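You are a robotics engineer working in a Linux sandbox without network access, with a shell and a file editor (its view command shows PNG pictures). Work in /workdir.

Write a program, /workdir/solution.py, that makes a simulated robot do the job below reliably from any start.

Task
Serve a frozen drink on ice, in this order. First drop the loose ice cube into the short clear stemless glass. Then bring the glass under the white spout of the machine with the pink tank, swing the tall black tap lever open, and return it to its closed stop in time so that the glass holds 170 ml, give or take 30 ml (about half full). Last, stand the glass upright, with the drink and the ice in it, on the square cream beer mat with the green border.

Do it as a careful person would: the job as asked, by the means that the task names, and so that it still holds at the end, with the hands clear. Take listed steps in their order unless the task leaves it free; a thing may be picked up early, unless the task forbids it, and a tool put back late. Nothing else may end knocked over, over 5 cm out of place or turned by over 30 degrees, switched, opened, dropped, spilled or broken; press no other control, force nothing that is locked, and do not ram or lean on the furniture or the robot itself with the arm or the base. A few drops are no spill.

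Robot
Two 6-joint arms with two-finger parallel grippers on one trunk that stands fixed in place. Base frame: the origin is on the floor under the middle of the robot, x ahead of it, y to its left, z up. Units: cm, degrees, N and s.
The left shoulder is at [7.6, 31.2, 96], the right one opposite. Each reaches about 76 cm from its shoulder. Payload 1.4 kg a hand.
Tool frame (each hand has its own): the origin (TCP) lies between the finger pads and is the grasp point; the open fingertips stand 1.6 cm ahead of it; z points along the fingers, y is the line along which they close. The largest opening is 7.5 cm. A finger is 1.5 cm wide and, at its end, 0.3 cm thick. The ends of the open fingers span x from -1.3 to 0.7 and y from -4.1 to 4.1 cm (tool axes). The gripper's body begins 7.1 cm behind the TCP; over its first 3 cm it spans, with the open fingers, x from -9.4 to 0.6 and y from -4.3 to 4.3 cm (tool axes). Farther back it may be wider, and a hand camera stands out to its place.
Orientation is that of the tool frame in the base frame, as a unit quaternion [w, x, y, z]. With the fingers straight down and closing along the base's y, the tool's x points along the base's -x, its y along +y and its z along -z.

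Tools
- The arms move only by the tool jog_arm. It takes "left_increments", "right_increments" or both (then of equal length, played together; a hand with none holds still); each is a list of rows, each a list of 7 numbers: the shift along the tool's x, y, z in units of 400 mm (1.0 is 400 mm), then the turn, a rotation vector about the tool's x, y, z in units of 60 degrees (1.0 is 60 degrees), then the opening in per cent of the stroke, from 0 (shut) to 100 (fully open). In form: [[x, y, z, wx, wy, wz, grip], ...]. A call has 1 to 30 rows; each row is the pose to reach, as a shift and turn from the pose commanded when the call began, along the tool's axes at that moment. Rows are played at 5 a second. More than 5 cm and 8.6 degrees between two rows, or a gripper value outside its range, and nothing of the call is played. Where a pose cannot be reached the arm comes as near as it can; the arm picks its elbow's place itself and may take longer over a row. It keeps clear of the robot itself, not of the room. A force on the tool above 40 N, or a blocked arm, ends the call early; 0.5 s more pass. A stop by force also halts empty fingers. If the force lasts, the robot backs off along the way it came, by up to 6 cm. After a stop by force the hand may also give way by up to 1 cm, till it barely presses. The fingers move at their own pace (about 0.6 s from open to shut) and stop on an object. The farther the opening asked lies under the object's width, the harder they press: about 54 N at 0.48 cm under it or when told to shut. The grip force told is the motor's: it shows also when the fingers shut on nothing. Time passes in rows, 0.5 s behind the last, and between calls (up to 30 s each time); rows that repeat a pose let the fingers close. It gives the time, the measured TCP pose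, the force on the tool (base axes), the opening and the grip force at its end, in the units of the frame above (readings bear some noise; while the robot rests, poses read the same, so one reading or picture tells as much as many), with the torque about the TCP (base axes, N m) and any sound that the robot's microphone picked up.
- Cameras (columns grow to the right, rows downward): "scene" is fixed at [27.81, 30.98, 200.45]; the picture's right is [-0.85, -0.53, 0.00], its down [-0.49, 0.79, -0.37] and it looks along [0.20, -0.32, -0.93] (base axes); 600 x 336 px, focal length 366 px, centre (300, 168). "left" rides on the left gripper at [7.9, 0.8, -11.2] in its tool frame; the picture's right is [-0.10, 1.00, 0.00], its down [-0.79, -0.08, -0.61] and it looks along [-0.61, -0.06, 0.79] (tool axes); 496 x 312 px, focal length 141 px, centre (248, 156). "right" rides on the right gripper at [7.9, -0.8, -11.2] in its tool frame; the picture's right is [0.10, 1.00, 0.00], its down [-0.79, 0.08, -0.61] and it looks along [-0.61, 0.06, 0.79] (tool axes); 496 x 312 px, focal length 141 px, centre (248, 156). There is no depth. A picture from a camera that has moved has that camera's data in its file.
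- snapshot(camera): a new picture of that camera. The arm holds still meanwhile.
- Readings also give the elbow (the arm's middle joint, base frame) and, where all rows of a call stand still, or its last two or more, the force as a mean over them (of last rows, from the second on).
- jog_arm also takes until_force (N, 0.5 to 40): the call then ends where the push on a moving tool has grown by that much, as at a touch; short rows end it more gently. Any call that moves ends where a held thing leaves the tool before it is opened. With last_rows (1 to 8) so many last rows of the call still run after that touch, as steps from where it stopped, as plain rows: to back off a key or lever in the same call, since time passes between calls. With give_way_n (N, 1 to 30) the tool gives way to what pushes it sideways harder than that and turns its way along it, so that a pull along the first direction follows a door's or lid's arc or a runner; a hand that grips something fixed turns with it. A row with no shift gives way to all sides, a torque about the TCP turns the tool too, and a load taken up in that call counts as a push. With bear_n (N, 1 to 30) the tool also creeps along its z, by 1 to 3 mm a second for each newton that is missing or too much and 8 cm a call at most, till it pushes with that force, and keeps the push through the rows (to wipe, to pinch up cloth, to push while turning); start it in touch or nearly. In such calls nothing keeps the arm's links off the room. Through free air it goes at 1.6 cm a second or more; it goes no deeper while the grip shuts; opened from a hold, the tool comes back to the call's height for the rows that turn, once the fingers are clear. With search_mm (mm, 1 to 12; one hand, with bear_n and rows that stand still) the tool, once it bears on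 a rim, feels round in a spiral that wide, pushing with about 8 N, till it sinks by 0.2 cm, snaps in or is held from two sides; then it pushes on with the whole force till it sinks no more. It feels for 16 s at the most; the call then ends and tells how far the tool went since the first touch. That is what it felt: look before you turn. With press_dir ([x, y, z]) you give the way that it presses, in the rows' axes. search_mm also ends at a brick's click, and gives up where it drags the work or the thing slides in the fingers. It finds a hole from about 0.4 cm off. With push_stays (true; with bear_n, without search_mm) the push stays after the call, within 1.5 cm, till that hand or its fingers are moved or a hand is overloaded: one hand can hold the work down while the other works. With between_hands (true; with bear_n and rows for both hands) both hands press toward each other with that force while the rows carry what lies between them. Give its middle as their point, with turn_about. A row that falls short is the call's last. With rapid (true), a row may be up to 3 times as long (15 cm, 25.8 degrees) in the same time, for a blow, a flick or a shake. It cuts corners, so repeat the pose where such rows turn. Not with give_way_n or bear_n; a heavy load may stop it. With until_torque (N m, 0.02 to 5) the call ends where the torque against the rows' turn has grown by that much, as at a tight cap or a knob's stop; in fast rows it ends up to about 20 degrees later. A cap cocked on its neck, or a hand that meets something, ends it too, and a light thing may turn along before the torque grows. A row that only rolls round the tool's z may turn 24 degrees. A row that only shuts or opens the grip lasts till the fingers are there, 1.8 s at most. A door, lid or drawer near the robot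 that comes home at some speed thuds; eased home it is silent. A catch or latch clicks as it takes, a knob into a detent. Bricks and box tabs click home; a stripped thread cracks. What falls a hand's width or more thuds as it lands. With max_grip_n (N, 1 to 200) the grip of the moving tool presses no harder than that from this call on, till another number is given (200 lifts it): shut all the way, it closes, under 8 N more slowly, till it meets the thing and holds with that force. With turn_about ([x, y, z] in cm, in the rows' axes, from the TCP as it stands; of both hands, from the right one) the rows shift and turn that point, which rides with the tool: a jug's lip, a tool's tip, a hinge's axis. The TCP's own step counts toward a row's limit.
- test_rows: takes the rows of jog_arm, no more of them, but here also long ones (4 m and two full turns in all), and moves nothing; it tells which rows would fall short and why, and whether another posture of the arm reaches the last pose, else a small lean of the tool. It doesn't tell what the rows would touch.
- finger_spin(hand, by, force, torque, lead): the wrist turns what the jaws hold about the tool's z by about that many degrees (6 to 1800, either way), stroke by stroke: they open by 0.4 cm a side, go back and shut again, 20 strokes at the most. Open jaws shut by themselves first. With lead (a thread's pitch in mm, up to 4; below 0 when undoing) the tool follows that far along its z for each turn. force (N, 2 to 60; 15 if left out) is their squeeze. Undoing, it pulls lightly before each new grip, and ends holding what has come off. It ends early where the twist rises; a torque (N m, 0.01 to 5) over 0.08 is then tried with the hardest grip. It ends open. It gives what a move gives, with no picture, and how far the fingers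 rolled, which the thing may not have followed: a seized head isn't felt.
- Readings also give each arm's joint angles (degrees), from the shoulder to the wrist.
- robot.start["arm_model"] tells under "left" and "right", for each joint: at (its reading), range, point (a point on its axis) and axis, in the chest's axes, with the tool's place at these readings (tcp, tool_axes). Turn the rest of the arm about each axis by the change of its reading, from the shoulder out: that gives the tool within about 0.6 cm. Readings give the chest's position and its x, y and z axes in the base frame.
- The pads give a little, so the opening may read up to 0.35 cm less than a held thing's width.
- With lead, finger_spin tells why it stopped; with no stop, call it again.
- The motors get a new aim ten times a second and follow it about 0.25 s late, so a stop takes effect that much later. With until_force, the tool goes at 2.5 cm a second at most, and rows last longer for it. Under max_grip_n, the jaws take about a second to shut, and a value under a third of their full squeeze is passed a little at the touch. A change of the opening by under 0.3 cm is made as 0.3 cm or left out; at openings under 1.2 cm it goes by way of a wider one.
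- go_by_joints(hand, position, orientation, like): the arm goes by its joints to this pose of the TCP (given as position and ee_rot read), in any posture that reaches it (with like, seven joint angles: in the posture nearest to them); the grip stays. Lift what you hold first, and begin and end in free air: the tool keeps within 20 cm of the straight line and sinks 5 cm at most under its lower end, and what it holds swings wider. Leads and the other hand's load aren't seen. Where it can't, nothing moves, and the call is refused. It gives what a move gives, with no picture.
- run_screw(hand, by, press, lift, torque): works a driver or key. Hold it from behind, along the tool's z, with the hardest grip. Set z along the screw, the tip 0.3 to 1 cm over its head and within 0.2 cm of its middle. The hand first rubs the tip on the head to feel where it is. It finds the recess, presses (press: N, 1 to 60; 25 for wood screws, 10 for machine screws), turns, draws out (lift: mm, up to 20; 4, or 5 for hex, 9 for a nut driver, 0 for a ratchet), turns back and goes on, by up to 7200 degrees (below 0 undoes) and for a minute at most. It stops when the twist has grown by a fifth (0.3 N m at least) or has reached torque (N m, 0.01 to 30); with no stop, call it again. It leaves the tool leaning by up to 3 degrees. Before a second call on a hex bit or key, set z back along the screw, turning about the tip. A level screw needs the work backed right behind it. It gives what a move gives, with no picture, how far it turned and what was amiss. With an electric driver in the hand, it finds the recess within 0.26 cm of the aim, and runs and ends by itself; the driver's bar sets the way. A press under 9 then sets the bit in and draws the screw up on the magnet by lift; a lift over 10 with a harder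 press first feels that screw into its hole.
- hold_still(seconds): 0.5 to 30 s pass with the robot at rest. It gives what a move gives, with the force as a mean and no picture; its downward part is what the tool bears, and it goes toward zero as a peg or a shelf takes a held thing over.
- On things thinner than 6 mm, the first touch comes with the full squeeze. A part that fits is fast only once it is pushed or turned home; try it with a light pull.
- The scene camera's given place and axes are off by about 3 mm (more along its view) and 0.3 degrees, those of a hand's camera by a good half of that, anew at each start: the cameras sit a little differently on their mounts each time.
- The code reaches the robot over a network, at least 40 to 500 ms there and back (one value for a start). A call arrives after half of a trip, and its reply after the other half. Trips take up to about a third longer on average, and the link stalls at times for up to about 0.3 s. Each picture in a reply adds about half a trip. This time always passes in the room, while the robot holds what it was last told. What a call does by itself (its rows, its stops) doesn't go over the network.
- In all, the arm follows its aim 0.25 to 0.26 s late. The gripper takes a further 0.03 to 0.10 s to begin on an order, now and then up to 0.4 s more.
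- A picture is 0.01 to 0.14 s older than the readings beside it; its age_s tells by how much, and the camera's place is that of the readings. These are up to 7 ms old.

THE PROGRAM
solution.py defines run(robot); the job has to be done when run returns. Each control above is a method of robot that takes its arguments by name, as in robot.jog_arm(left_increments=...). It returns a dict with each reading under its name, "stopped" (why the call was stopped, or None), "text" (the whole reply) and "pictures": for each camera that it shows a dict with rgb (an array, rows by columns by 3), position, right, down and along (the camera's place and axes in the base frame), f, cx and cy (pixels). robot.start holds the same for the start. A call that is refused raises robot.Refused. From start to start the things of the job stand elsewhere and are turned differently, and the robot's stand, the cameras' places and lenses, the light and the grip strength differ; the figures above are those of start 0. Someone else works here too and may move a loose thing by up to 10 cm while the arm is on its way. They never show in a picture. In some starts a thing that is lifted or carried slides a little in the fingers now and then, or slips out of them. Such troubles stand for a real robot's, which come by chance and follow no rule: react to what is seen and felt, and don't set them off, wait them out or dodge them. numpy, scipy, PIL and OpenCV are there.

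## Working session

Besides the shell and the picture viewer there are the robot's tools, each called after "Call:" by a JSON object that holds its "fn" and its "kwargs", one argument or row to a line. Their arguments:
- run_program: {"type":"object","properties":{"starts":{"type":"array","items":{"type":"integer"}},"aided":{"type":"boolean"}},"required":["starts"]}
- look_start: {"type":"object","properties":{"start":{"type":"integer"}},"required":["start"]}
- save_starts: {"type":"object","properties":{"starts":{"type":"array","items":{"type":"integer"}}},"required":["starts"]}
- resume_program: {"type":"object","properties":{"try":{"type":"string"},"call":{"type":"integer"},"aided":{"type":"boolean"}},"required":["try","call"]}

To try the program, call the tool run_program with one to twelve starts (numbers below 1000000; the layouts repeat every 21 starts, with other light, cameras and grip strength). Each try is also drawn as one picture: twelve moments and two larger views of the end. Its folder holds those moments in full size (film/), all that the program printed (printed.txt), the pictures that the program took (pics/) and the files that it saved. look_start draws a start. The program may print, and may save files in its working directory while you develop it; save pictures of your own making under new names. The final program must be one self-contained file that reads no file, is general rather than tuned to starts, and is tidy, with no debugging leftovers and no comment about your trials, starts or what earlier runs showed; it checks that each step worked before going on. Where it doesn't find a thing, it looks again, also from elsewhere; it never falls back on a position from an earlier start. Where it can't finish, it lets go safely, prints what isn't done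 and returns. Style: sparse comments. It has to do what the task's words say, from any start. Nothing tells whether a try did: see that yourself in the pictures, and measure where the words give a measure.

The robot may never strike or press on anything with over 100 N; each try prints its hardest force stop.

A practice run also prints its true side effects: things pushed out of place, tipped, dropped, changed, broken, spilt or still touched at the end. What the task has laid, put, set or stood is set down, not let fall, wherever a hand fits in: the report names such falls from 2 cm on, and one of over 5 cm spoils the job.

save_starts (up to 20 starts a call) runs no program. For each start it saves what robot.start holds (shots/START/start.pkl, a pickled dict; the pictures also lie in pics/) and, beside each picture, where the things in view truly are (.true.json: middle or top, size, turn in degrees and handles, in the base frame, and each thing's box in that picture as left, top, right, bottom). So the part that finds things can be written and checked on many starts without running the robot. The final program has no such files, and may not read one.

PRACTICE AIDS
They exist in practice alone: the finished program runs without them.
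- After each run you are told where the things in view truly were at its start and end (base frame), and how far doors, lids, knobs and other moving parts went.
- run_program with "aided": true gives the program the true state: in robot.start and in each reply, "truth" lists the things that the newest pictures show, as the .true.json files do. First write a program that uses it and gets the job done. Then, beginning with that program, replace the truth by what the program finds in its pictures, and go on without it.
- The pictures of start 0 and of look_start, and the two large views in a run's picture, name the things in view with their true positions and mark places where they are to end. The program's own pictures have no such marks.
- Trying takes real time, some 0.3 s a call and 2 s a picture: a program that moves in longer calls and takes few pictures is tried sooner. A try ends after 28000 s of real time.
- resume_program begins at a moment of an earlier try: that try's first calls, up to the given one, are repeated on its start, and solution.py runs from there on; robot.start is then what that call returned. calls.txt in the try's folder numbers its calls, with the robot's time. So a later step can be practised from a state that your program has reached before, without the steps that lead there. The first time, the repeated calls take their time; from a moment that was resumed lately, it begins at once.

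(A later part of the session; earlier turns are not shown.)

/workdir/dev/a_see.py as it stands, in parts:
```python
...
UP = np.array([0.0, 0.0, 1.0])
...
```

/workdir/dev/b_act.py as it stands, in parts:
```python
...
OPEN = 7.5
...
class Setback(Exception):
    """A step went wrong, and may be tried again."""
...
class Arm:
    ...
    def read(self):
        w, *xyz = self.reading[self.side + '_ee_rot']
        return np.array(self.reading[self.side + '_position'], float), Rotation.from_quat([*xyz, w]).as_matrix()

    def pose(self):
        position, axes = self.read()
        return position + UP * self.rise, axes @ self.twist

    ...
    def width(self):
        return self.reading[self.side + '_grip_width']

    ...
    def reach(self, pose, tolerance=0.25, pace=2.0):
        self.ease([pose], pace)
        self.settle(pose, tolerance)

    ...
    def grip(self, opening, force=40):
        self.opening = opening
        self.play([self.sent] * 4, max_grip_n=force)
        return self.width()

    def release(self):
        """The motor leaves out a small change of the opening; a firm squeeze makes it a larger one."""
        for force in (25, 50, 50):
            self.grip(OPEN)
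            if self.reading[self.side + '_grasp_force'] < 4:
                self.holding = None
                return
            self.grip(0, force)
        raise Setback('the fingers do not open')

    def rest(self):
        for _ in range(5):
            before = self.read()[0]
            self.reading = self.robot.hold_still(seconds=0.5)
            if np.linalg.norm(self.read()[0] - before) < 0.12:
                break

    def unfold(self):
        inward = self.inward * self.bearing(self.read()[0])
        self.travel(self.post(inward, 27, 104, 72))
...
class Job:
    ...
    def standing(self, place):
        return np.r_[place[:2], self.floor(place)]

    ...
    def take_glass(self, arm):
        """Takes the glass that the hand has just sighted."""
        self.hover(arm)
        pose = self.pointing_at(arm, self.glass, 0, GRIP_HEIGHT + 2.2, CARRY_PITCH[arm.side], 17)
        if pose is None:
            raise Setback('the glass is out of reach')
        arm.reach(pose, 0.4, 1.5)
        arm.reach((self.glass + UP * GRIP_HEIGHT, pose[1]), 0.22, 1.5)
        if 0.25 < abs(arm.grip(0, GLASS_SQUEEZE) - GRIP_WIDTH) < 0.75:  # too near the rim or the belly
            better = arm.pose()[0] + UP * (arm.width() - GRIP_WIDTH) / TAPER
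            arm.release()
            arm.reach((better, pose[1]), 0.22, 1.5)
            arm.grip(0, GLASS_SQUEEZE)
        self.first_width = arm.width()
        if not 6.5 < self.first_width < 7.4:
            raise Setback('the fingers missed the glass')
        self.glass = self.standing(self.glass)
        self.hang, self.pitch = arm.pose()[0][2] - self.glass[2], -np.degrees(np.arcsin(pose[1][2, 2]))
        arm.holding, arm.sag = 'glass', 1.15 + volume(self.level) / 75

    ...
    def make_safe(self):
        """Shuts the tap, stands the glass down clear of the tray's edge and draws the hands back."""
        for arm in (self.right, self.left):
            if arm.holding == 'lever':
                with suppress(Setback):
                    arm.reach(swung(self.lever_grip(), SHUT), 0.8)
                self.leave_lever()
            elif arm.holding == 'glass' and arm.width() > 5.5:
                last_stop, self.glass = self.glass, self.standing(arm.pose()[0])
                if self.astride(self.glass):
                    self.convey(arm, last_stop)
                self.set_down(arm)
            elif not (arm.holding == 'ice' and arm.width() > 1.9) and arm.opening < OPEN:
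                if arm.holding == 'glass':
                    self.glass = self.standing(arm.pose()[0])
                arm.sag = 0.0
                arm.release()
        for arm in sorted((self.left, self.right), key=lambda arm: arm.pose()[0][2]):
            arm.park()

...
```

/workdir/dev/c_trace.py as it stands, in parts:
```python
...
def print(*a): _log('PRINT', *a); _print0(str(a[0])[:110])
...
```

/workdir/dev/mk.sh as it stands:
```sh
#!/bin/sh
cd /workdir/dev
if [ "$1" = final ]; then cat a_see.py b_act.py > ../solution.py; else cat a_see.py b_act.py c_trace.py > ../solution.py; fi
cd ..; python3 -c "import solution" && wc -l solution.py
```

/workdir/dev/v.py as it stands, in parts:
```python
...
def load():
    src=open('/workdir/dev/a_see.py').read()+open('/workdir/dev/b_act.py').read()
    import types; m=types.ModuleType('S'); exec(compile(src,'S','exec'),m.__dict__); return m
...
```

View /workdir/runs/053_start174/film.png

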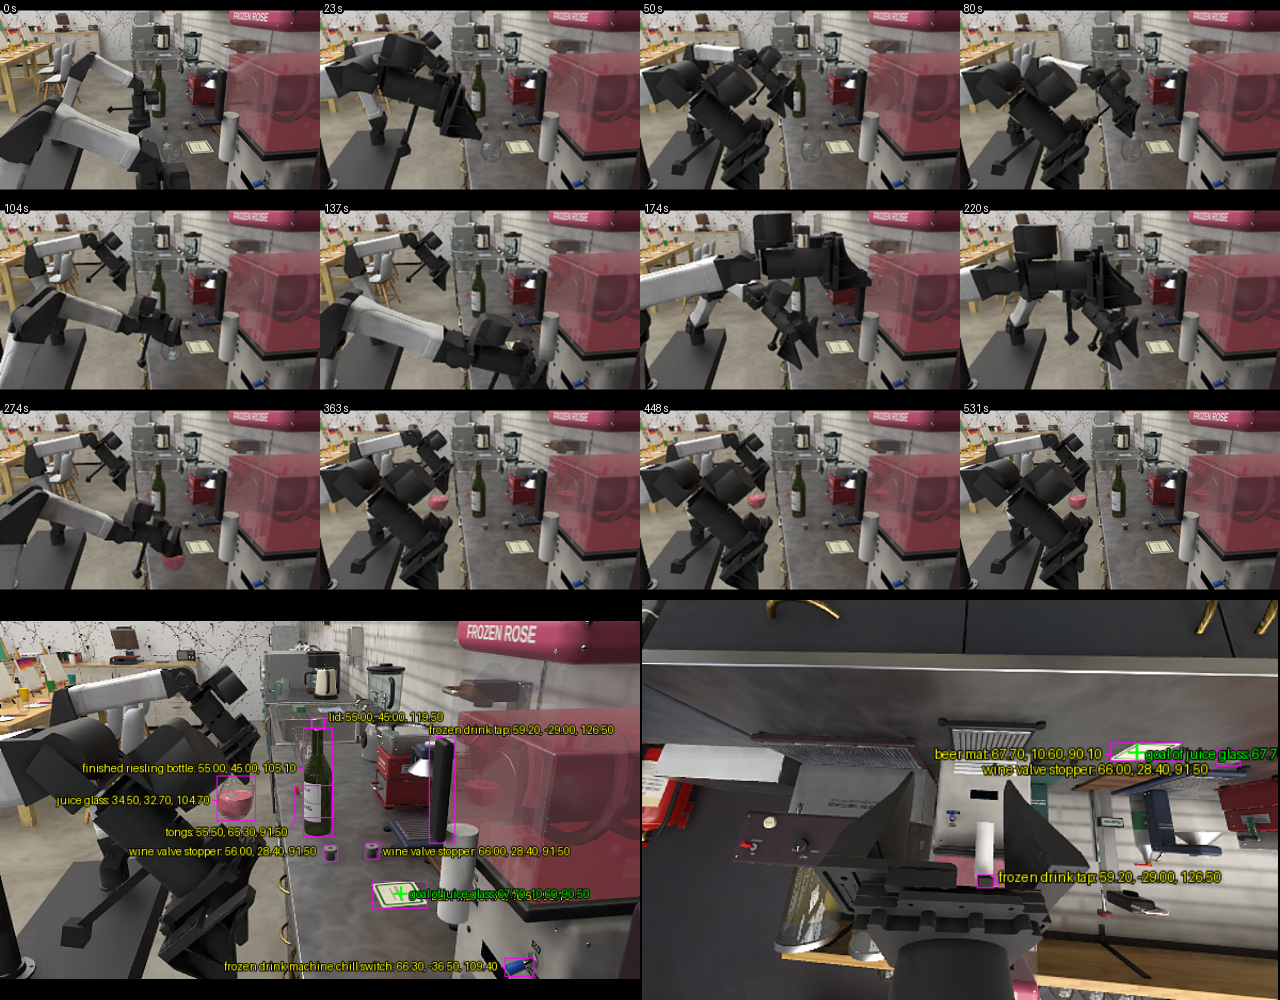

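```bash
cd /workdir && ls runs/053_start174 runs/053_start174/pics | head -150 | tr '\n' ' '; sed -n 150,225p runs/053_start174/calls.txt | cut -c1-220; cat dev/pics.py; cat dev/c_trace.py
```

```text
runs/053_start174: calls.txt film film.png pics printed.txt solution.py  runs/053_start174/pics: 000_left.json 000_left.png 000_right.json 000_right.png 000_scene.json 000_scene.png 006_left.json 006_left.png 012_right.json 012_right.png 016_right.json 016_right.png 020_right.json 020_right.png 025_left.json 025_left.png 030_right.json 030_right.png 035_left.json 035_left.png 039_left.json 039_left.png 043_left.json 043_left.png 048_left.json 048_left.png 058_left.json 058_left.png 066_left.json 066_left.png 072_right.json 072_right.png 075_right.json 075_right.png 104_right.json 104_right.png 109_right.json 109_right.png 118_left.json 118_left.png 120_left.json 120_left.png 124_left.json 124_left.png 126_left.json 126_left.png 128_left.json 128_left.png 131_left.json 131_left.png 133_left.json 133_left.png 136_left.json 136_left.png 138_left.json 138_left.png 141_left.json 141_left.png 144_left.json 144_left.png 147_left.json 147_left.png 149_left.json 149_left.png 152_left.json 152_left.png 156_left.json 156_left.png 158_left.json 158_left.png 161_left.json 161_left.png 166_left.json 166_left.png 170_left.json 170_left.png 174_right.json 174_right.png 177_right.json 177_right.png 206_left.json 206_left.png 210_left.json 210_left.png 214_left.json 214_left.png 234_left.json 234_left.png 237_left.json 237_left.png 240_left.json 240_left.png 246_left.json 246_left.png 249_left.json 249_left.png 254_left.json 254_left.png 258_left.json 258_left.png 263_left.json 263_left.png 266_left.json 266_left.png 271_left.json 271_left.png 276_left.json 276_left.png 279_left.json 279_left.png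 284_left.json 284_left.png 289_left.json 289_left.png 293_left.json 293_left.png 299_left.json 299_left.png 303_left.json 303_left.png 308_left.json 308_left.png 312_left.json 312_left.png 315_left.json 315_left.png 320_left.json 320_left.png 323_left.json 323_left.png 327_left.json 327_left.png 332_left.json 332_left.png 335_left.json 335_left.png 340_left.json 340_left.png 344_left.json 344_left.png 150 249.5 s jog_arm
151 250.6 s jog_arm
152 252.6 s jog_arm
153 255.4 s jog_arm
154 257.9 s jog_arm
155 260.5 s jog_arm
156 263.2 s jog_arm
157 265.9 s jog_arm
158 268.7 s jog_arm
159 271.6 s jog_arm
160 274.5 s jog_arm
161 277.3 s jog_arm
162 278.6 s jog_arm
163 280.7 s jog_arm
164 283.3 s jog_arm
165 285.0 s jog_arm
166 286.8 s jog_arm
167 288.3 s jog_arm
168 292.6 s jog_arm
169 295.7 s jog_arm
170 297.1 s jog_arm
171 298.3 s hold_still
172 298.4 s snapshot
173 301.2 s jog_arm
174 303.4 s jog_arm
175 304.6 s hold_still
176 304.8 s snapshot
177 307.2 s jog_arm
178 308.4 s hold_still
179 308.5 s snapshot
180 311.1 s jog_arm
181 312.6 s jog_arm
182 313.6 s jog_arm
183 315.3 s jog_arm
184 316.6 s jog_arm
185 317.6 s jog_arm
186 319.7 s jog_arm
187 322.7 s jog_arm
188 324.1 s jog_arm
189 327.1 s jog_arm
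190 333.3 s jog_arm
191 335.2 s jog_arm
192 336.6 s jog_arm
193 340.9 s jog_arm
194 341.8 s go_by_joints
195 344.7 s jog_arm
196 346.1 s hold_still
197 346.2 s snapshot
198 349.0 s jog_arm
199 350.2 s hold_still
200 350.3 s snapshot
201 354.1 s jog_arm
202 355.2 s hold_still
203 355.4 s snapshot
204 358.4 s jog_arm
205 361.2 s jog_arm
206 363.1 s jog_arm
207 364.3 s hold_still
208 364.5 s snapshot
209 368.4 s jog_arm
210 369.5 s hold_still
211 369.7 s snapshot
212 372.4 s jog_arm
213 375.3 s jog_arm
214 377.2 s jog_arm
215 378.3 s hold_still
216 378.5 s snapshot
217 382.3 s jog_arm
218 383.5 s hold_still
219 383.6 s snapshot
220 386.4 s jog_arm
221 389.3 s jog_arm
222 391.8 s jog_arm
223 392.9 s hold_still
224 393.1 s snapshot
225 397.2 s jog_arm
import sys,glob,cv2,numpy as np,json
run,side,a,b,out=sys.argv[1],sys.argv[2],int(sys.argv[3]),int(sys.argv[4]),sys.argv[5]
box=[int(x) for x in sys.argv[6].split(',')] if len(sys.argv)>6 else [0,496,0,312]
k=float(sys.argv[7]) if len(sys.argv)>7 else 1
ims=[]
for f in sorted(glob.glob(f'/workdir/runs/{run}/pics/*.png')):
    n,s=f.split('/')[-1][:-4].split('_')
    if a<=int(n)<=b and s[0] in side:
        im=cv2.imread(f)[box[2]:box[3],box[0]:box[1]]; im=cv2.resize(im,None,fx=k,fy=k,interpolation=cv2.INTER_CUBIC)
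        cv2.putText(im,n+s[0],(2,14),0,0.5,(0,255,255),1); ims.append(im)
c=max(1,1500//ims[0].shape[1])
while len(ims)%c: ims.append(ims[0]*0)
cv2.imwrite(out,np.vstack([np.hstack(ims[i:i+c]) for i in range(0,len(ims),c)]))


# ---- development trace ----
import pickle as _pk, inspect as _in, time as _tm, traceback as _tb
np.set_printoptions(precision=2, suppress=True, linewidth=200)
_T = {}; _V = []; _out = []
def _log(*a): _out.append(' '.join(str(x) for x in a))
def _who():
    return '<'.join(f.function for f in _in.stack(0)[2:] if f.function not in ('w', 'run', 'attempt', '_run0', '_run_code', '_run_module_as_main', '<lambda>', 'glide', '<module>', '<genexpr>'))[:60]
def _hpr(R):
    z = R[:, 2]; y = R[:, 1]; h = np.degrees(np.arctan2(-y[0], y[1]))
    return np.array([h, np.degrees(np.arctan2(-z[2], z @ toward(h))), np.degrees(np.arcsin(y[2]))]).round(1)
class _Robot:
    def __init__(s, r): s.r = r; s.start = r.start; s.Refused = r.Refused; s.n = 0; s.note(r.start)
    def note(s, rep):
        t = rep.get('truth')
        if t:
            for x in (t['things'] if isinstance(t, dict) else t):
                if x['name'] in ('ice cube', 'juice glass', 'beer mat', 'frozen drink tap'):
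                    k = x['name'].split()[-1]; v = (x['centre'], x.get('tilt'), x.get('now'))
                    if _T.get(k) != v: _T[k] = v; _log('      TRUE', k, *v)
    def __getattr__(s, name):
        def w(**kw):
            s.n += 1; rep = getattr(s.r, name)(**kw); s.note(rep)
            if rep.get('stopped'): _log('      STOPPED', rep['stopped'][:100])
            if name == 'snapshot': _log('   #%d snap' % s.n, kw['camera'])
            snd = [l for l in rep.get('text', '').split('\n') if 'sound' in l.lower() or 'heard' in l.lower()]
            if snd: _log('      SOUND', snd)
            return rep
        return w
def _wrap_arm():
    play, look, reach = Arm.play, Arm.look, Arm.reach
    def w(s, poses, **k):
        try: return play(s, poses, **k)
        finally:
            p, R = s.pose(); r = s.reading
            _log('#%d t%.0f' % (s.robot.n, r['clock']), s.side[0], p.round(1), _hpr(R), 'trim', s.trim.round(1), 'w', s.width(), 'F', r[s.side + '_contact_force'], _who())
    Arm.play = w
    def w(s, *a, **k):
        v = look(s, *a, **k); _log('      look', s.side[0], 'twist', degrees_of(s.twist).round(1), 'rise %.2f' % s.rise, _who())
        _V.append(dict(n=s.robot.n, side=s.side, who=_who(), T=dict(_T), pose=s.pose(), width=s.width(), pic=dict(rgb=v.rgb.astype(np.uint8), position=v.eye.copy(), right=v.axes[0], down=v.axes[1], along=v.axes[2], f=v.f, cx=v.centre[0] + .5, cy=v.centre[1] + .5)))
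        return v
    Arm.look = w
_wrap_arm()
def _wrap(name):
    f = globals()[name]
    def w(*a, **k):
        t = _tm.process_time(); r = f(*a, **k)
        _log('     ', name, ' | '.join('%.2f %s' % (s, p) for s, p in r[:2]), '(%.1fs)' % (_tm.process_time() - t)); return r
    globals()[name] = w
for _n in ('find_ice', 'find_mat', 'find_glass', 'find_drink', 'find_machine'): _wrap(_n)
def _wrap2():
    g, rf = Job.gauge, View.refine
    def w(s):
        r = g(s); _log('      gauge', s.glass, '%.0f ml' % r, 'level %.2f' % s.level, 'true %.0f' % (187 + (_T['cube'][0][2] - 97.6) * 41.5) if 'cube' in _T else ''); return r
    Job.gauge = w
    def w(s, *a, **k):
        r = rf(s, *a, **k); c = [f.function for f in _in.stack(0)[1:3]]
        if c[0] == 'hover' or c[1] in ('hover', 'serve'): _log('      refine %.2f' % r[0], r[1])
        return r
    View.refine = w
_wrap2()
_run0 = run
_print0 = print
def print(*a): _log('PRINT', *a); _print0(str(a[0])[:110])
def run(robot):
    try: _run0(_Robot(robot))
    finally:
        open('trace.txt', 'w').write('\n'.join(_out) + '\n'); _pk.dump(_V, open('views.pkl', 'wb'))
```

```bash
cd /workdir && python3 dev/pics.py 053_start174 l 206 249 out/a.png && cmp solution.py runs/053_start174/solution.py; cat runs/053_start174/pics/234_left.json | head -40
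```

```text
{"position": [29.52, 21.61, 116.77], "right": [0.3701, 0.9273, 0.0552], "down": [0.1582, -0.1216, 0.9798], "along": [0.9154, -0.3539, -0.1918], "f": 140.7, "cx": 248.0, "cy": 156.0, "age_s": 0.087}
```

View /workdir/out/a.png

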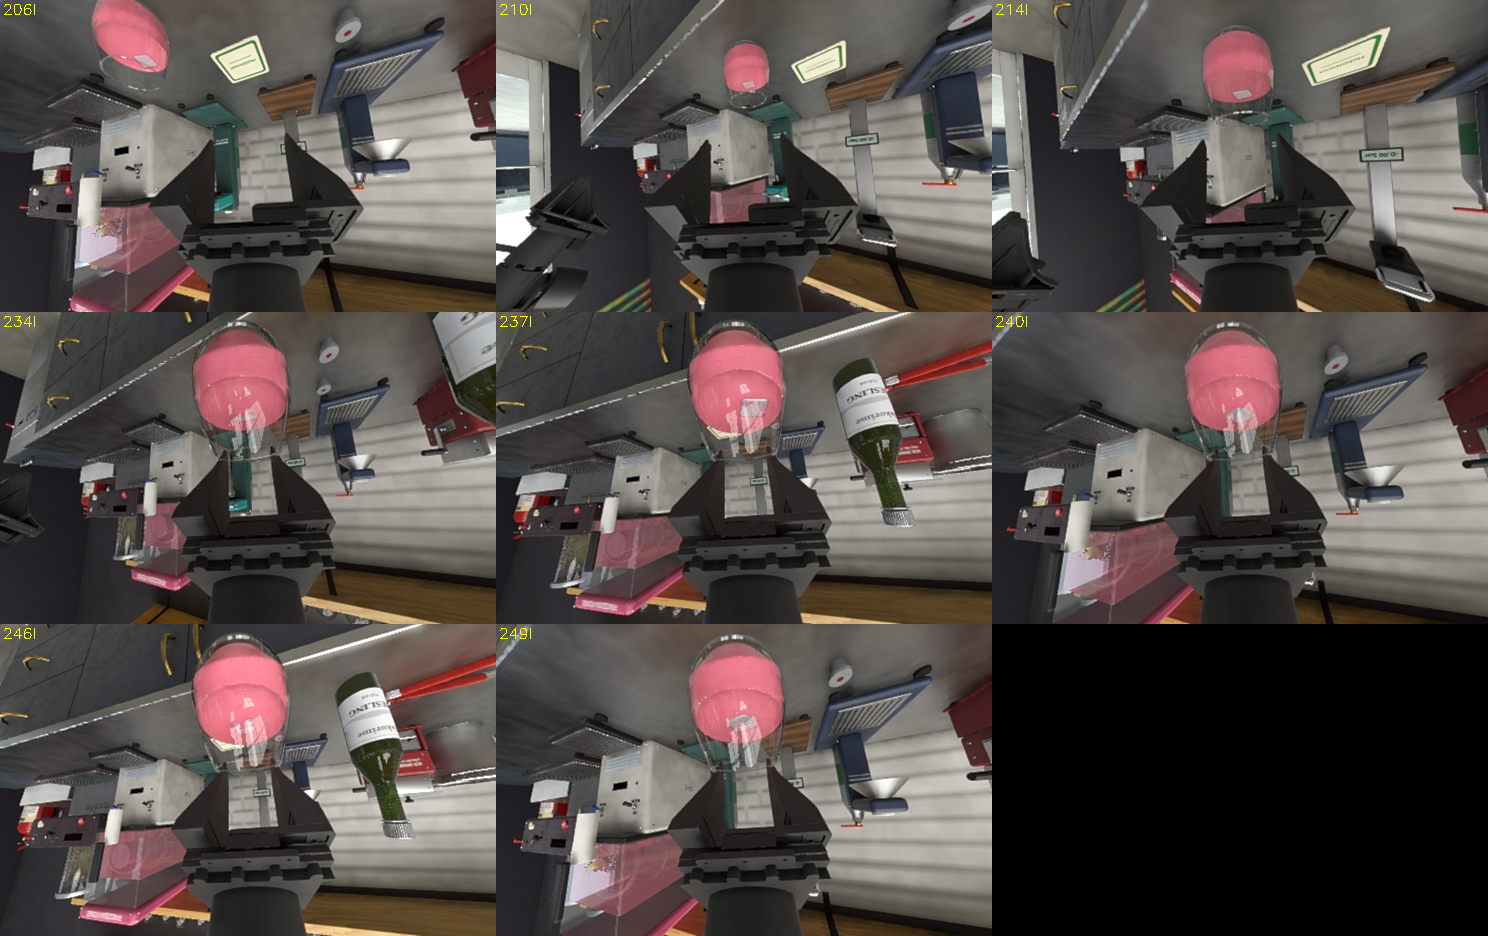

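```bash
cd /workdir && cp solution.py dev/final_2.py && cat > solution.py <<'EOF'
def show(tag, r):
    t = r.get('truth')
    g = [(x['centre'], x.get('tilt')) for x in (t['things'] if isinstance(t, dict) else t or []) if x['name'] == 'juice glass']
    print(tag, r.get('left_position'), r.get('left_ee_rot'), 'w', r.get('left_grip_width'), 'gf', r.get('left_grasp_force'), 'F', r.get('left_contact_force'), r.get('stopped'), g)


def run(robot):
    show('start', robot.start)
    show('snap', robot.snapshot(camera='left'))
    show('still', robot.hold_still(seconds=0.5))
    show('open', robot.jog_arm(left_increments=[[0, 0, 0, 0, 0, 0, 100]] * 4, max_grip_n=40))
    show('snap', robot.snapshot(camera='left'))
EOF
```

```text
(no output)
```

Call:
{"fn": "resume_program", "kwargs": {
  "try": "053_start174",
  "call": 190,
  "aided": true
}}

```text
start 174: the program ran to its end; ended at 336 s after 4 calls; force stops 0; side effects: juice glass is still touched; picture: runs/054_start174/film.png
truly, at the start (base frame, cm): ice cube middle [54.1, 10.6, 91.2], turned 45.0 degrees; juice glass middle [54.8, 3.1, 94.6], turned -91.0 degrees; beer mat middle [67.7, 10.6, 90.1], turned -89.0 degrees; wine valve stopper middle [56.0, 28.4, 91.5], turned 90.0 degrees; finished riesling bottle middle [55.0, 45.0, 105.1], turned -90.0 degrees; wine valve stopper middle [66.0, 28.4, 91.5], turned 90.0 degrees; frozen drink machine chill switch middle [66.3, -36.5, 109.4], turned to -20.0 degrees (shut -20.0, open 20.0); lid middle [55.0, 45.0, 119.5], turned -90.0 degrees; tongs middle [55.5, 65.3, 91.5], turned 100.0 degrees; mixer cabinet left door middle [48.9, 28.7, 47.0], turned to 0.0 degrees (shut 0.0, open 100.0); frozen drink tap middle [59.2, -29.0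, 126.5], turned to -0.0 degrees (shut 0.0, open 35.0)
truly, at the end (base frame, cm): juice glass middle [53.9, 0.5, 94.7], turned -97.0 degrees; beer mat middle [67.7, 10.6, 90.1], turned -89.0 degrees; frozen drink tap middle [59.2, -29.0, 126.5], turned to -0.0 degrees (shut 0.0, open 35.0); frozen drink machine chill switch middle [66.3, -36.5, 109.4], turned to -20.0 degrees (shut -20.0, open 20.0); wine valve stopper middle [66.0, 28.4, 91.5], turned 90.0 degrees; soda carbonator head middle [83.4, -7.6, 120.9], slid to 0.12 (shut 0.0, open 4.0); soda carbonator middle [87.8, -7.6, 108.0], turned -90.0 degrees; wine vacuum pump middle [88.8, 18.0, 111.0], turned -90.0 degrees; frozen drink machine middle [77.0, -29.0, 117.3], turned -90.0 degrees; finished riesling bottle middle [55.0, 45.0, 105.1], turned -90.0 degrees
truly, parts that move: frozen drink machine chill switch turns from -20 (shut) to 20 (open) degrees: -20 at the start, -20 to -20 on the way, -20 at the end; mixer cabinet left door turns from 0 (shut) to 100 (open) degrees: 0 at the start, 0 to 0 on the way, 0 at the end; frozen drink tap turns from 0 (shut) to 35 (open) degrees: -0 at the start, -0 to 34.1 on the way, -0 at the end; glass froster frost button slides from 0 (shut) to 3 (open) mm: -0 at the start, -0 to -0 on the way, -0 at the end; wine vacuum pump head slides from 0 (shut) to 40 (open) mm: 0.2 at the start, 0.2 to 0.2 on the way, 0.2 at the end; soda carbonator head slides from 0 (shut) to 40 (open) mm: 1.2 at the start, 1.2 to 1.2 on the way, 1.2 at the end
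start [54.21, 0.35, 99.86] [0.517, 0.213, 0.816, -0.148] w 4.5 gf 0.0 F [-2.9, 1.1, 0.1] None [([53.9, 0.5, 94.7], 4)]
snap None None w None gf None F None None [([53.9, 0.5, 94.7], 4)]
still [54.21, 0.35, 99.86] [0.517, 0.213, 0.816, -0.148] w 4.5 gf 0.1 F [-2.7, 2.8, 0.6] None [([53.9, 0.5, 94.7], 4)]
open [54.22, 0.35, 99.86] [0.517, 0.213, 0.816, -0.148] w 4.5 gf 0.0 F [-3.4, 2.5, -0.2] None [([53.9, 0.5, 94.7], 4)]
snap None None w None gf None F None None [([53.9, 0.5, 94.7], 4)]
```

```bash
cd /workdir && cat > solution.py <<'EOF'
import numpy as np
from scipy.spatial.transform import Rotation


def show(tag, r):
    t = r.get('truth')
    g = [(x['centre'], x.get('tilt')) for x in (t['things'] if isinstance(t, dict) else t or []) if x['name'] == 'juice glass']
    print(tag, r.get('left_position'), r.get('left_ee_rot'), 'w', r.get('left_grip_width'), 'gf', r.get('left_grasp_force'), 'F', r.get('left_contact_force'), r.get('stopped'), g)


def run(robot):
    show('start', robot.start)
    show('snap', robot.snapshot(camera='left'))
    r = robot.hold_still(seconds=0.5)
    show('still', r)
    w, *xyz = r['left_ee_rot']
    axes = Rotation.from_quat([*xyz, w]).as_matrix()
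    up = np.array([0, 0, 3.0]) @ axes / 40
    show('up', robot.jog_arm(left_increments=[[*(up * u).tolist(), 0, 0, 0, 0] for u in (0.2, 0.5, 0.8, 1)]))
    show('snap', robot.snapshot(camera='left'))
    show('open', robot.jog_arm(left_increments=[[0, 0, 0, 0, 0, 0, 100]] * 4, max_grip_n=40))
    show('snap', robot.snapshot(camera='left'))
EOF
```

```text
(no output)
```

Call:
{"fn": "resume_program", "kwargs": {
  "try": "053_start174",
  "call": 189,
  "aided": true
}}

```text
start 174: the program ran to its end; ended at 332 s after 6 calls; force stops 0; side effects: none; picture: runs/055_start174/film.png
truly, at the start (base frame, cm): ice cube middle [54.1, 10.6, 91.2], turned 45.0 degrees; juice glass middle [54.8, 3.1, 94.6], turned -91.0 degrees; beer mat middle [67.7, 10.6, 90.1], turned -89.0 degrees; wine valve stopper middle [56.0, 28.4, 91.5], turned 90.0 degrees; finished riesling bottle middle [55.0, 45.0, 105.1], turned -90.0 degrees; wine valve stopper middle [66.0, 28.4, 91.5], turned 90.0 degrees; frozen drink machine chill switch middle [66.3, -36.5, 109.4], turned to -20.0 degrees (shut -20.0, open 20.0); lid middle [55.0, 45.0, 119.5], turned -90.0 degrees; tongs middle [55.5, 65.3, 91.5], turned 100.0 degrees; mixer cabinet left door middle [48.9, 28.7, 47.0], turned to 0.0 degrees (shut 0.0, open 100.0); frozen drink tap middle [59.2, -29.0, 126.5], turned to -0.0 degrees (shut 0.0, open 35.0)
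truly, at the end (base frame, cm): juice glass middle [53.1, 0.9, 94.6], turned -90.0 degrees; beer mat middle [67.7, 10.6, 90.1], turned -89.0 degrees; frozen drink tap middle [59.2, -29.0, 126.5], turned to -0.0 degrees (shut 0.0, open 35.0); frozen drink machine chill switch middle [66.3, -36.5, 109.4], turned to -20.0 degrees (shut -20.0, open 20.0); wine valve stopper middle [66.0, 28.4, 91.5], turned 90.0 degrees; soda carbonator head middle [83.4, -7.6, 120.9], slid to 0.12 (shut 0.0, open 4.0); soda carbonator middle [87.8, -7.6, 108.0], turned -90.0 degrees; wine vacuum pump middle [88.8, 18.0, 111.0], turned -90.0 degrees; frozen drink machine middle [77.0, -29.0, 117.3], turned -90.0 degrees; finished riesling bottle middle [55.0, 45.0, 105.1], turned -90.0 degrees
truly, parts that move: frozen drink machine chill switch turns from -20 (shut) to 20 (open) degrees: -20 at the start, -20 to -20 on the way, -20 at the end; mixer cabinet left door turns from 0 (shut) to 100 (open) degrees: 0 at the start, 0 to 0 on the way, 0 at the end; frozen drink tap turns from 0 (shut) to 35 (open) degrees: -0 at the start, -0 to 34.1 on the way, -0 at the end; glass froster frost button slides from 0 (shut) to 3 (open) mm: -0 at the start, -0 to -0 on the way, -0 at the end; wine vacuum pump head slides from 0 (shut) to 40 (open) mm: 0.2 at the start, 0.2 to 0.2 on the way, 0.2 at the end; frozen drink machine stir switch turns from -20 (shut) to 20 (open) degrees: -20 at the start, -20 to -20 on the way, -20 at the end; soda carbonator head slides from 0 (shut) to 40 (open) mm: 1.2 at the start, 1.2 to 1.2 on the way, 1.2 at the end
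start [54.19, 0.42, 99.82] [0.515, 0.213, 0.817, -0.148] w 0.0 gf 32.4 F [-3.2, 1.0, 0.1] None [([53.1, 0.9, 94.6], 0)]
snap None None w None gf None F None None [([53.1, 0.9, 94.6], 0)]
still [54.19, 0.42, 99.82] [0.515, 0.213, 0.817, -0.148] w 0.0 gf 32.2 F [-2.8, 2.3, 0.5] None [([53.1, 0.9, 94.6], 0)]
up [54.23, 0.32, 101.4] [0.506, 0.214, 0.823, -0.145] w 0.0 gf 31.4 F [-0.1, 0.5, -3.6] None [([53.1, 0.9, 94.6], 0)]
snap None None w None gf None F None None [([53.1, 0.9, 94.6], 0)]
open [54.3, 0.42, 101.43] [0.506, 0.214, 0.823, -0.145] w 7.49 gf 0.0 F [-0.5, 0.7, -3.6] None [([53.1, 0.9, 94.6], 0)]
snap None None w None gf None F None None [([53.1, 0.9, 94.6], 0)]
```

```bash
cd /workdir && python3 - <<'EOF'
p='dev/b_act.py'
s=open(p).read()
old=s[s.index('    def release(self):'):s.index('    def rest(self):')]
new='''    def release(self):
        """The motor leaves out a small change of the opening; a firm squeeze makes it a larger one."""
        for force in (25, 50, 50):
            if self.grip(OPEN) > 6 and self.reading[self.side + '_grasp_force'] < 4:
                self.holding = None
                return
            self.grip(0, force)
        raise Setback('the fingers do not open')

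    def release_over_rim(self):
        """Shut fingertips may be inside the glass, and would catch it by the rim if they opened wide there."""
        position, axes = self.pose()
        self.sag = 0.0
        if self.width() < 5.5:
            self.grip(self.width() + 1.5)
            self.reach((position + 2 * UP - 2 * axes[:, 2], axes), 0.6, 1.5)
        self.release()

'''
s=s.replace(old,new)
old='''        if not 6.5 < self.first_width < 7.4:
            raise Setback('the fingers missed the glass')
'''
new='''        if not 6.5 < self.first_width < 7.4:
            arm.release_over_rim()
            raise Setback('the fingers missed the glass')
'''
assert old in s; s=s.replace(old,new)
old='''            elif not (arm.holding == 'ice' and arm.width() > 1.9) and arm.opening < OPEN:
                if arm.holding == 'glass':
                    self.glass = self.standing(arm.pose()[0])
                arm.sag = 0.0
                arm.release()
'''
new='''            elif arm.holding == 'glass':
                self.glass = self.standing(arm.pose()[0])
                arm.release_over_rim()
            elif not (arm.holding == 'ice' and arm.width() > 1.9) and arm.opening < OPEN:
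                arm.release()
'''
assert old in s; s=s.replace(old,new)
open(p,'w').write(s)
EOF
sh dev/mk.sh final; awk 'length>120' solution.py; python3 -c "import solution"; diff dev/final_2.py solution.py; sh dev/mk.sh
```

```text
1255 solution.py
523,524c523
<             self.grip(OPEN)
<             if self.reading[self.side + '_grasp_force'] < 4:
---
>             if self.grip(OPEN) > 6 and self.reading[self.side + '_grasp_force'] < 4:
529a529,537
>     def release_over_rim(self):
>         """Shut fingertips may be inside the glass, and would catch it by the rim if they opened wide there."""
>         position, axes = self.pose()
>         self.sag = 0.0
>         if self.width() < 5.5:
>             self.grip(self.width() + 1.5)
>             self.reach((position + 2 * UP - 2 * axes[:, 2], axes), 0.6, 1.5)
>         self.release()
> 
849a858
>             arm.release_over_rim()
1197a1207,1209
>             elif arm.holding == 'glass':
>                 self.glass = self.standing(arm.pose()[0])
>                 arm.release_over_rim()
1199,1201d1210
<                 if arm.holding == 'glass':
<                     self.glass = self.standing(arm.pose()[0])
<                 arm.sag = 0.0
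1324 solution.py
```

Call:
{"fn": "run_program", "kwargs": {
  "starts": [174,175,150,154],
  "aided": true
}}

```text
start 174: the program ran to its end; ended at 358 s after 206 calls; force stops 0; side effects: none; picture: runs/056_start174/film.png
truly, at the start (base frame, cm): ice cube middle [54.1, 10.6, 91.2], turned 45.0 degrees; juice glass middle [54.8, 3.1, 94.6], turned -91.0 degrees; beer mat middle [67.7, 10.6, 90.1], turned -89.0 degrees; wine valve stopper middle [56.0, 28.4, 91.5], turned 90.0 degrees; finished riesling bottle middle [55.0, 45.0, 105.1], turned -90.0 degrees; wine valve stopper middle [66.0, 28.4, 91.5], turned 90.0 degrees; frozen drink machine chill switch middle [66.3, -36.5, 109.4], turned to -20.0 degrees (shut -20.0, open 20.0); lid middle [55.0, 45.0, 119.5], turned -90.0 degrees; tongs middle [55.5, 65.3, 91.5], turned 100.0 degrees; mixer cabinet left door middle [48.9, 28.7, 47.0], turned to 0.0 degrees (shut 0.0, open 100.0); frozen drink tap middle [59.2, -29.0, 126.5], turned to -0.0 degrees (shut 0.0, open 35.0)
truly, at the end (base frame, cm): juice glass middle [68.0, 10.3, 94.8], turned -78.0 degrees; beer mat middle [67.9, 10.6, 90.1], turned -89.0 degrees; lid middle [55.0, 45.0, 119.5], turned -90.0 degrees; finished riesling bottle middle [55.0, 45.0, 105.1], turned -90.0 degrees; wine valve stopper middle [56.0, 28.4, 91.5], turned 90.0 degrees; frozen drink tap middle [59.2, -29.0, 126.5], turned to -0.0 degrees (shut 0.0, open 35.0); frozen drink machine chill switch middle [66.3, -36.5, 109.4], turned to -20.0 degrees (shut -20.0, open 20.0); frozen drink machine stir switch middle [66.3, -21.5, 109.4], turned to -20.0 degrees (shut -20.0, open 20.0); wine valve stopper middle [66.0, 28.4, 91.5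], turned 90.0 degrees; wine dispenser red wine button middle [67.3, -55.5, 113.8], slid to -0.0 (shut 0.0, open 0.3); tongs middle [55.5, 65.3, 91.5], turned 100.0 degrees
truly, parts that move: frozen drink machine chill switch turns from -20 (shut) to 20 (open) degrees: -20 at the start, -20 to -20 on the way, -20 at the end; mixer cabinet left door turns from 0 (shut) to 100 (open) degrees: 0 at the start, 0 to 0 on the way, 0 at the end; frozen drink tap turns from 0 (shut) to 35 (open) degrees: -0 at the start, -0 to 33.1 on the way, -0 at the end; frozen drink machine stir switch turns from -20 (shut) to 20 (open) degrees: -20 at the start, -20 to -20 on the way, -20 at the end; wine dispenser red wine button slides from 0 (shut) to 3 (open) mm: -0 at the start, -0 to -0 on the way, -0 at the end; soda carbonator head slides from 0 (shut) to 40 (open) mm: 1.2 at the start, 1.2 to 1.2 on the way, 1.2 at the end; glass froster frost button slides from 0 (shut) to 3 (open) mm: -0 at the start, -0 to -0 on the way, -0 at the end; wine vacuum pump head slides from 0 (shut) to 40 (open) mm: 0.2 at the start, 0.2 to 0.2 on the way, 0.2 at the end
Served about 176 ml on ice.

start 175: the program ran to its end; ended at 383 s after 197 calls; force stops 0; side effects: juice glass tipped; picture: runs/056_start175/film.png
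truly, at the start (base frame, cm): ice cube middle [50.5, 21.2, 91.2], turned 78.0 degrees; juice glass middle [54.3, 1.6, 94.6], turned 22.0 degrees; beer mat middle [67.4, 18.1, 90.1], turned 177.0 degrees; wine valve stopper middle [57.4, 38.0, 91.5], turned 90.0 degrees; finished riesling bottle middle [55.0, 50.0, 105.1], turned -90.0 degrees; frozen drink machine chill switch middle [66.3, -31.5, 109.4], turned to -20.0 degrees (shut -20.0, open 20.0); frozen drink machine stir switch middle [66.3, -16.5, 109.4], turned to -20.0 degrees (shut -20.0, open 20.0); lid middle [55.0, 50.0, 119.5], turned -90.0 degrees; tongs middle [55.5, 70.3, 91.5], turned 100.0 degrees; wine dispenser red wine button middle [67.3, -50.5, 113.8], slid to -0.0 (shut 0.0, open 0.3); cup cabinet top drawer middle [63.5, -60.0, 69.2], slid to 0.0 (shut 0.0, open 38.0); frozen drink tap middle [59.2, -24.0, 126.5], turned to -0.0 degrees (shut 0.0, open 35.0); mixer cabinet left door middle [48.9, 33.7, 47.0], turned to 0.0 degrees (shut 0.0, open 100.0)
truly, at the end (base frame, cm): ice cube middle [56.7, 9.4, 91.2], turned -90.0 degrees; juice glass middle [57.1, -2.9, 93.7], turned 5.0 degrees; beer mat middle [67.4, 18.1, 90.1], turned 177.0 degrees; wine valve stopper middle [47.4, 38.0, 91.5], turned 90.0 degrees; lid middle [55.0, 50.0, 119.5], turned -90.0 degrees; finished riesling bottle middle [55.0, 50.0, 105.1], turned -90.0 degrees; wine valve stopper middle [57.4, 38.0, 91.5], turned 90.0 degrees; frozen drink tap middle [59.2, -24.0, 126.5], turned to -0.0 degrees (shut 0.0, open 35.0); frozen drink machine chill switch middle [66.3, -31.5, 109.4], turned to -20.0 degrees (shut -20.0, open 20.0); frozen drink machine stir switch middle [66.3, -16.5, 109.4], turned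 to -20.0 degrees (shut -20.0, open 20.0); wine dispenser red wine button middle [67.3, -50.5, 113.8], slid to -0.0 (shut 0.0, open 0.3); glass froster frost button middle [73.4, 46.0, 115.2], slid to -0.0 (shut 0.0, open 0.3); tongs middle [55.5, 70.3, 91.5], turned 100.0 degrees
truly, parts that move: frozen drink machine chill switch turns from -20 (shut) to 20 (open) degrees: -20 at the start, -20 to -20 on the way, -20 at the end; frozen drink machine stir switch turns from -20 (shut) to 20 (open) degrees: -20 at the start, -20 to -20 on the way, -20 at the end; wine dispenser red wine button slides from 0 (shut) to 3 (open) mm: -0 at the start, -0 to -0 on the way, -0 at the end; cup cabinet top drawer slides from 0 (shut) to 380 (open) mm: 0 at the start, 0 to 0 on the way, 0 at the end; frozen drink tap turns from 0 (shut) to 35 (open) degrees: -0 at the start, -0 to -0 on the way, -0 at the end; mixer cabinet left door turns from 0 (shut) to 100 (open) degrees: 0 at the start, 0 to 0 on the way, 0 at the end; soda carbonator head slides from 0 (shut) to 40 (open) mm: 1.2 at the start, 1.2 to 1.2 on the way, 1.2 at the end; glass froster frost button slides from 0 (shut) to 3 (open) mm: -0 at the start, -0 to -0 on the way, -0 at the end
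Setback: the right arm stopped in row 10 (right hand): the held thing left the tool; the commanded pose is now
Setback: the glass is not where it was
Setback: the glass is not where it was
Setback: the glass is not where it was
Setback: the glass is not where it was
Setback: the glass is not where it was
Setback: the glass is not where it was
Setback: the glass is not where it was
Setback: the glass is not where it was
Setback: the glass is not where it was
Setback: the glass is not where it was
Setback: the glass is not to be seen
Not done: bring the glass under the spout, fill the glass, stand the glass on the mat

start 150: the program ran to its end; ended at 300 s after 188 calls; force stops 0; side effects: none; picture: runs/056_start150/film.png
truly, at the start (base frame, cm): ice cube middle [48.5, 15.5, 91.2], turned -65.0 degrees; juice glass middle [49.6, 3.8, 94.6], turned 86.0 degrees; beer mat middle [64.8, 1.0, 90.1], turned 44.0 degrees; wine valve stopper middle [56.0, 37.4, 91.5], turned 90.0 degrees; wine valve stopper middle [66.0, 37.4, 91.5], turned 90.0 degrees; finished riesling bottle middle [55.0, 55.0, 105.1], turned -90.0 degrees; frozen drink machine stir switch middle [66.3, -11.5, 109.4], turned to -20.0 degrees (shut -20.0, open 20.0); cup cabinet top drawer middle [63.5, -55.0, 69.2], slid to 0.0 (shut 0.0, open 38.0); lid middle [55.0, 55.0, 119.5], turned -90.0 degrees; mixer cabinet left door middle [48.9, 38.7, 47.0], turned to 0.0 degrees (shut 0.0, open 100.0); frozen drink tap middle [59.2, -19.0, 126.5], turned to -0.0 degrees (shut 0.0, open 35.0)
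truly, at the end (base frame, cm): juice glass middle [65.6, 1.4, 94.8], turned 79.0 degrees; beer mat middle [65.1, 1.1, 90.1], turned 44.0 degrees; wine valve stopper middle [56.0, 37.4, 91.5], turned 90.0 degrees; lid middle [55.0, 55.0, 119.5], turned -90.0 degrees; frozen drink tap middle [59.2, -19.0, 126.5], turned to -0.0 degrees (shut 0.0, open 35.0); wine dispenser red wine button middle [67.3, -45.5, 113.8], slid to -0.0 (shut 0.0, open 0.3); wine valve stopper middle [66.0, 37.4, 91.5], turned 90.0 degrees; frozen drink machine stir switch middle [66.3, -11.5, 109.4], turned to -20.0 degrees (shut -20.0, open 20.0); wine dispenser size dial middle [66.2, -62.0, 118.5], turned to 60.0 degrees (shut 0.0, open 120.0)
truly, parts that move: frozen drink machine stir switch turns from -20 (shut) to 20 (open) degrees: -20 at the start, -20 to -20 on the way, -20 at the end; cup cabinet top drawer slides from 0 (shut) to 380 (open) mm: 0 at the start, 0 to 0 on the way, 0 at the end; mixer cabinet left door turns from 0 (shut) to 100 (open) degrees: 0 at the start, 0 to 0 on the way, 0 at the end; frozen drink tap turns from 0 (shut) to 35 (open) degrees: -0 at the start, -0 to 31.5 on the way, -0 at the end; frozen drink machine chill switch turns from -20 (shut) to 20 (open) degrees: -20 at the start, -20 to -20 on the way, -20 at the end; wine dispenser red wine button slides from 0 (shut) to 3 (open) mm: -0 at the start, -0 to -0 on the way, -0 at the end; wine dispenser size dial turns from 0 (shut) to 120 (open) degrees: 60 at the start, 60 to 60 on the way, 60 at the end; soda carbonator head slides from 0 (shut) to 40 (open) mm: 1.2 at the start, 1.2 to 1.2 on the way, 1.2 at the end
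Setback: the right arm stopped in row 6 (right hand): the held thing left the tool; the commanded pose is now 
Served about 158 ml on ice.

start 154: the program ran to its end; ended at 511 s after 282 calls; force stops 0; side effects: none; picture: runs/056_start154/film.png
truly, at the start (base frame, cm): ice cube middle [50.5, 21.2, 91.2], turned 78.0 degrees; juice glass middle [54.3, 1.6, 94.6], turned 22.0 degrees; beer mat middle [67.4, 18.1, 90.1], turned 177.0 degrees; wine valve stopper middle [57.4, 38.0, 91.5], turned 90.0 degrees; finished riesling bottle middle [55.0, 50.0, 105.1], turned -90.0 degrees; frozen drink machine chill switch middle [66.3, -31.5, 109.4], turned to -20.0 degrees (shut -20.0, open 20.0); frozen drink machine stir switch middle [66.3, -16.5, 109.4], turned to -20.0 degrees (shut -20.0, open 20.0); lid middle [55.0, 50.0, 119.5], turned -90.0 degrees; tongs middle [55.5, 70.3, 91.5], turned 100.0 degrees; wine dispenser red wine button middle [67.3, -50.5, 113.8], slid to -0.0 (shut 0.0, open 0.3); cup cabinet top drawer middle [63.5, -60.0, 69.2], slid to 0.0 (shut 0.0, open 38.0); frozen drink tap middle [59.2, -24.0, 126.5], turned to -0.0 degrees (shut 0.0, open 35.0); mixer cabinet left door middle [48.9, 33.7, 47.0], turned to 0.0 degrees (shut 0.0, open 100.0)
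truly, at the end (base frame, cm): juice glass middle [67.6, 18.0, 94.8], turned 28.0 degrees; beer mat middle [67.4, 18.1, 90.1], turned 177.0 degrees; wine valve stopper middle [47.4, 38.0, 91.5], turned 90.0 degrees; finished riesling bottle middle [55.0, 50.0, 105.1], turned -90.0 degrees; lid middle [55.0, 50.0, 119.5], turned -90.0 degrees; wine valve stopper middle [57.4, 38.0, 91.5], turned 90.0 degrees; frozen drink tap middle [59.2, -24.0, 126.5], turned to -0.0 degrees (shut 0.0, open 35.0); frozen drink machine chill switch middle [66.3, -31.5, 109.4], turned to -20.0 degrees (shut -20.0, open 20.0); frozen drink machine stir switch middle [66.3, -16.5, 109.4], turned to -20.0 degrees (shut -20.0, open 20.0); wine dispenser red wine button middle [67.3, -50.5, 113.8], slid to -0.0 (shut 0.0, open 0.3); glass froster frost button middle [73.4, 46.0, 115.2], slid to -0.0 (shut 0.0, open 0.3); tongs middle [55.5, 70.3, 91.5], turned 100.0 degrees
truly, parts that move: frozen drink machine chill switch turns from -20 (shut) to 20 (open) degrees: -20 at the start, -20 to -20 on the way, -20 at the end; frozen drink machine stir switch turns from -20 (shut) to 20 (open) degrees: -20 at the start, -20 to -20 on the way, -20 at the end; wine dispenser red wine button slides from 0 (shut) to 3 (open) mm: -0 at the start, -0 to -0 on the way, -0 at the end; cup cabinet top drawer slides from 0 (shut) to 380 (open) mm: 0 at the start, 0 to 0 on the way, 0 at the end; frozen drink tap turns from 0 (shut) to 35 (open) degrees: -0 at the start, -0 to 31.9 on the way, -0 at the end; mixer cabinet left door turns from 0 (shut) to 100 (open) degrees: 0 at the start, 0 to 0 on the way, 0 at the end; glass froster frost button slides from 0 (shut) to 3 (open) mm: -0 at the start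, -0 to -0 on the way, -0 at the end; soda carbonator head slides from 0 (shut) to 40 (open) mm: 1.2 at the start, 1.2 to 1.2 on the way, 1.2 at the end
Setback: the right arm stopped in row 8 (right hand): the held thing left the tool; the commanded pose is now 
Setback: the right arm stopped in row 7 (right hand): the held thing left the tool; the commanded pose is now 
Setback: the right arm stopped in row 9 (right hand): the held thing left the tool; the commanded pose is now 
Served about 172 ml on ice.
```

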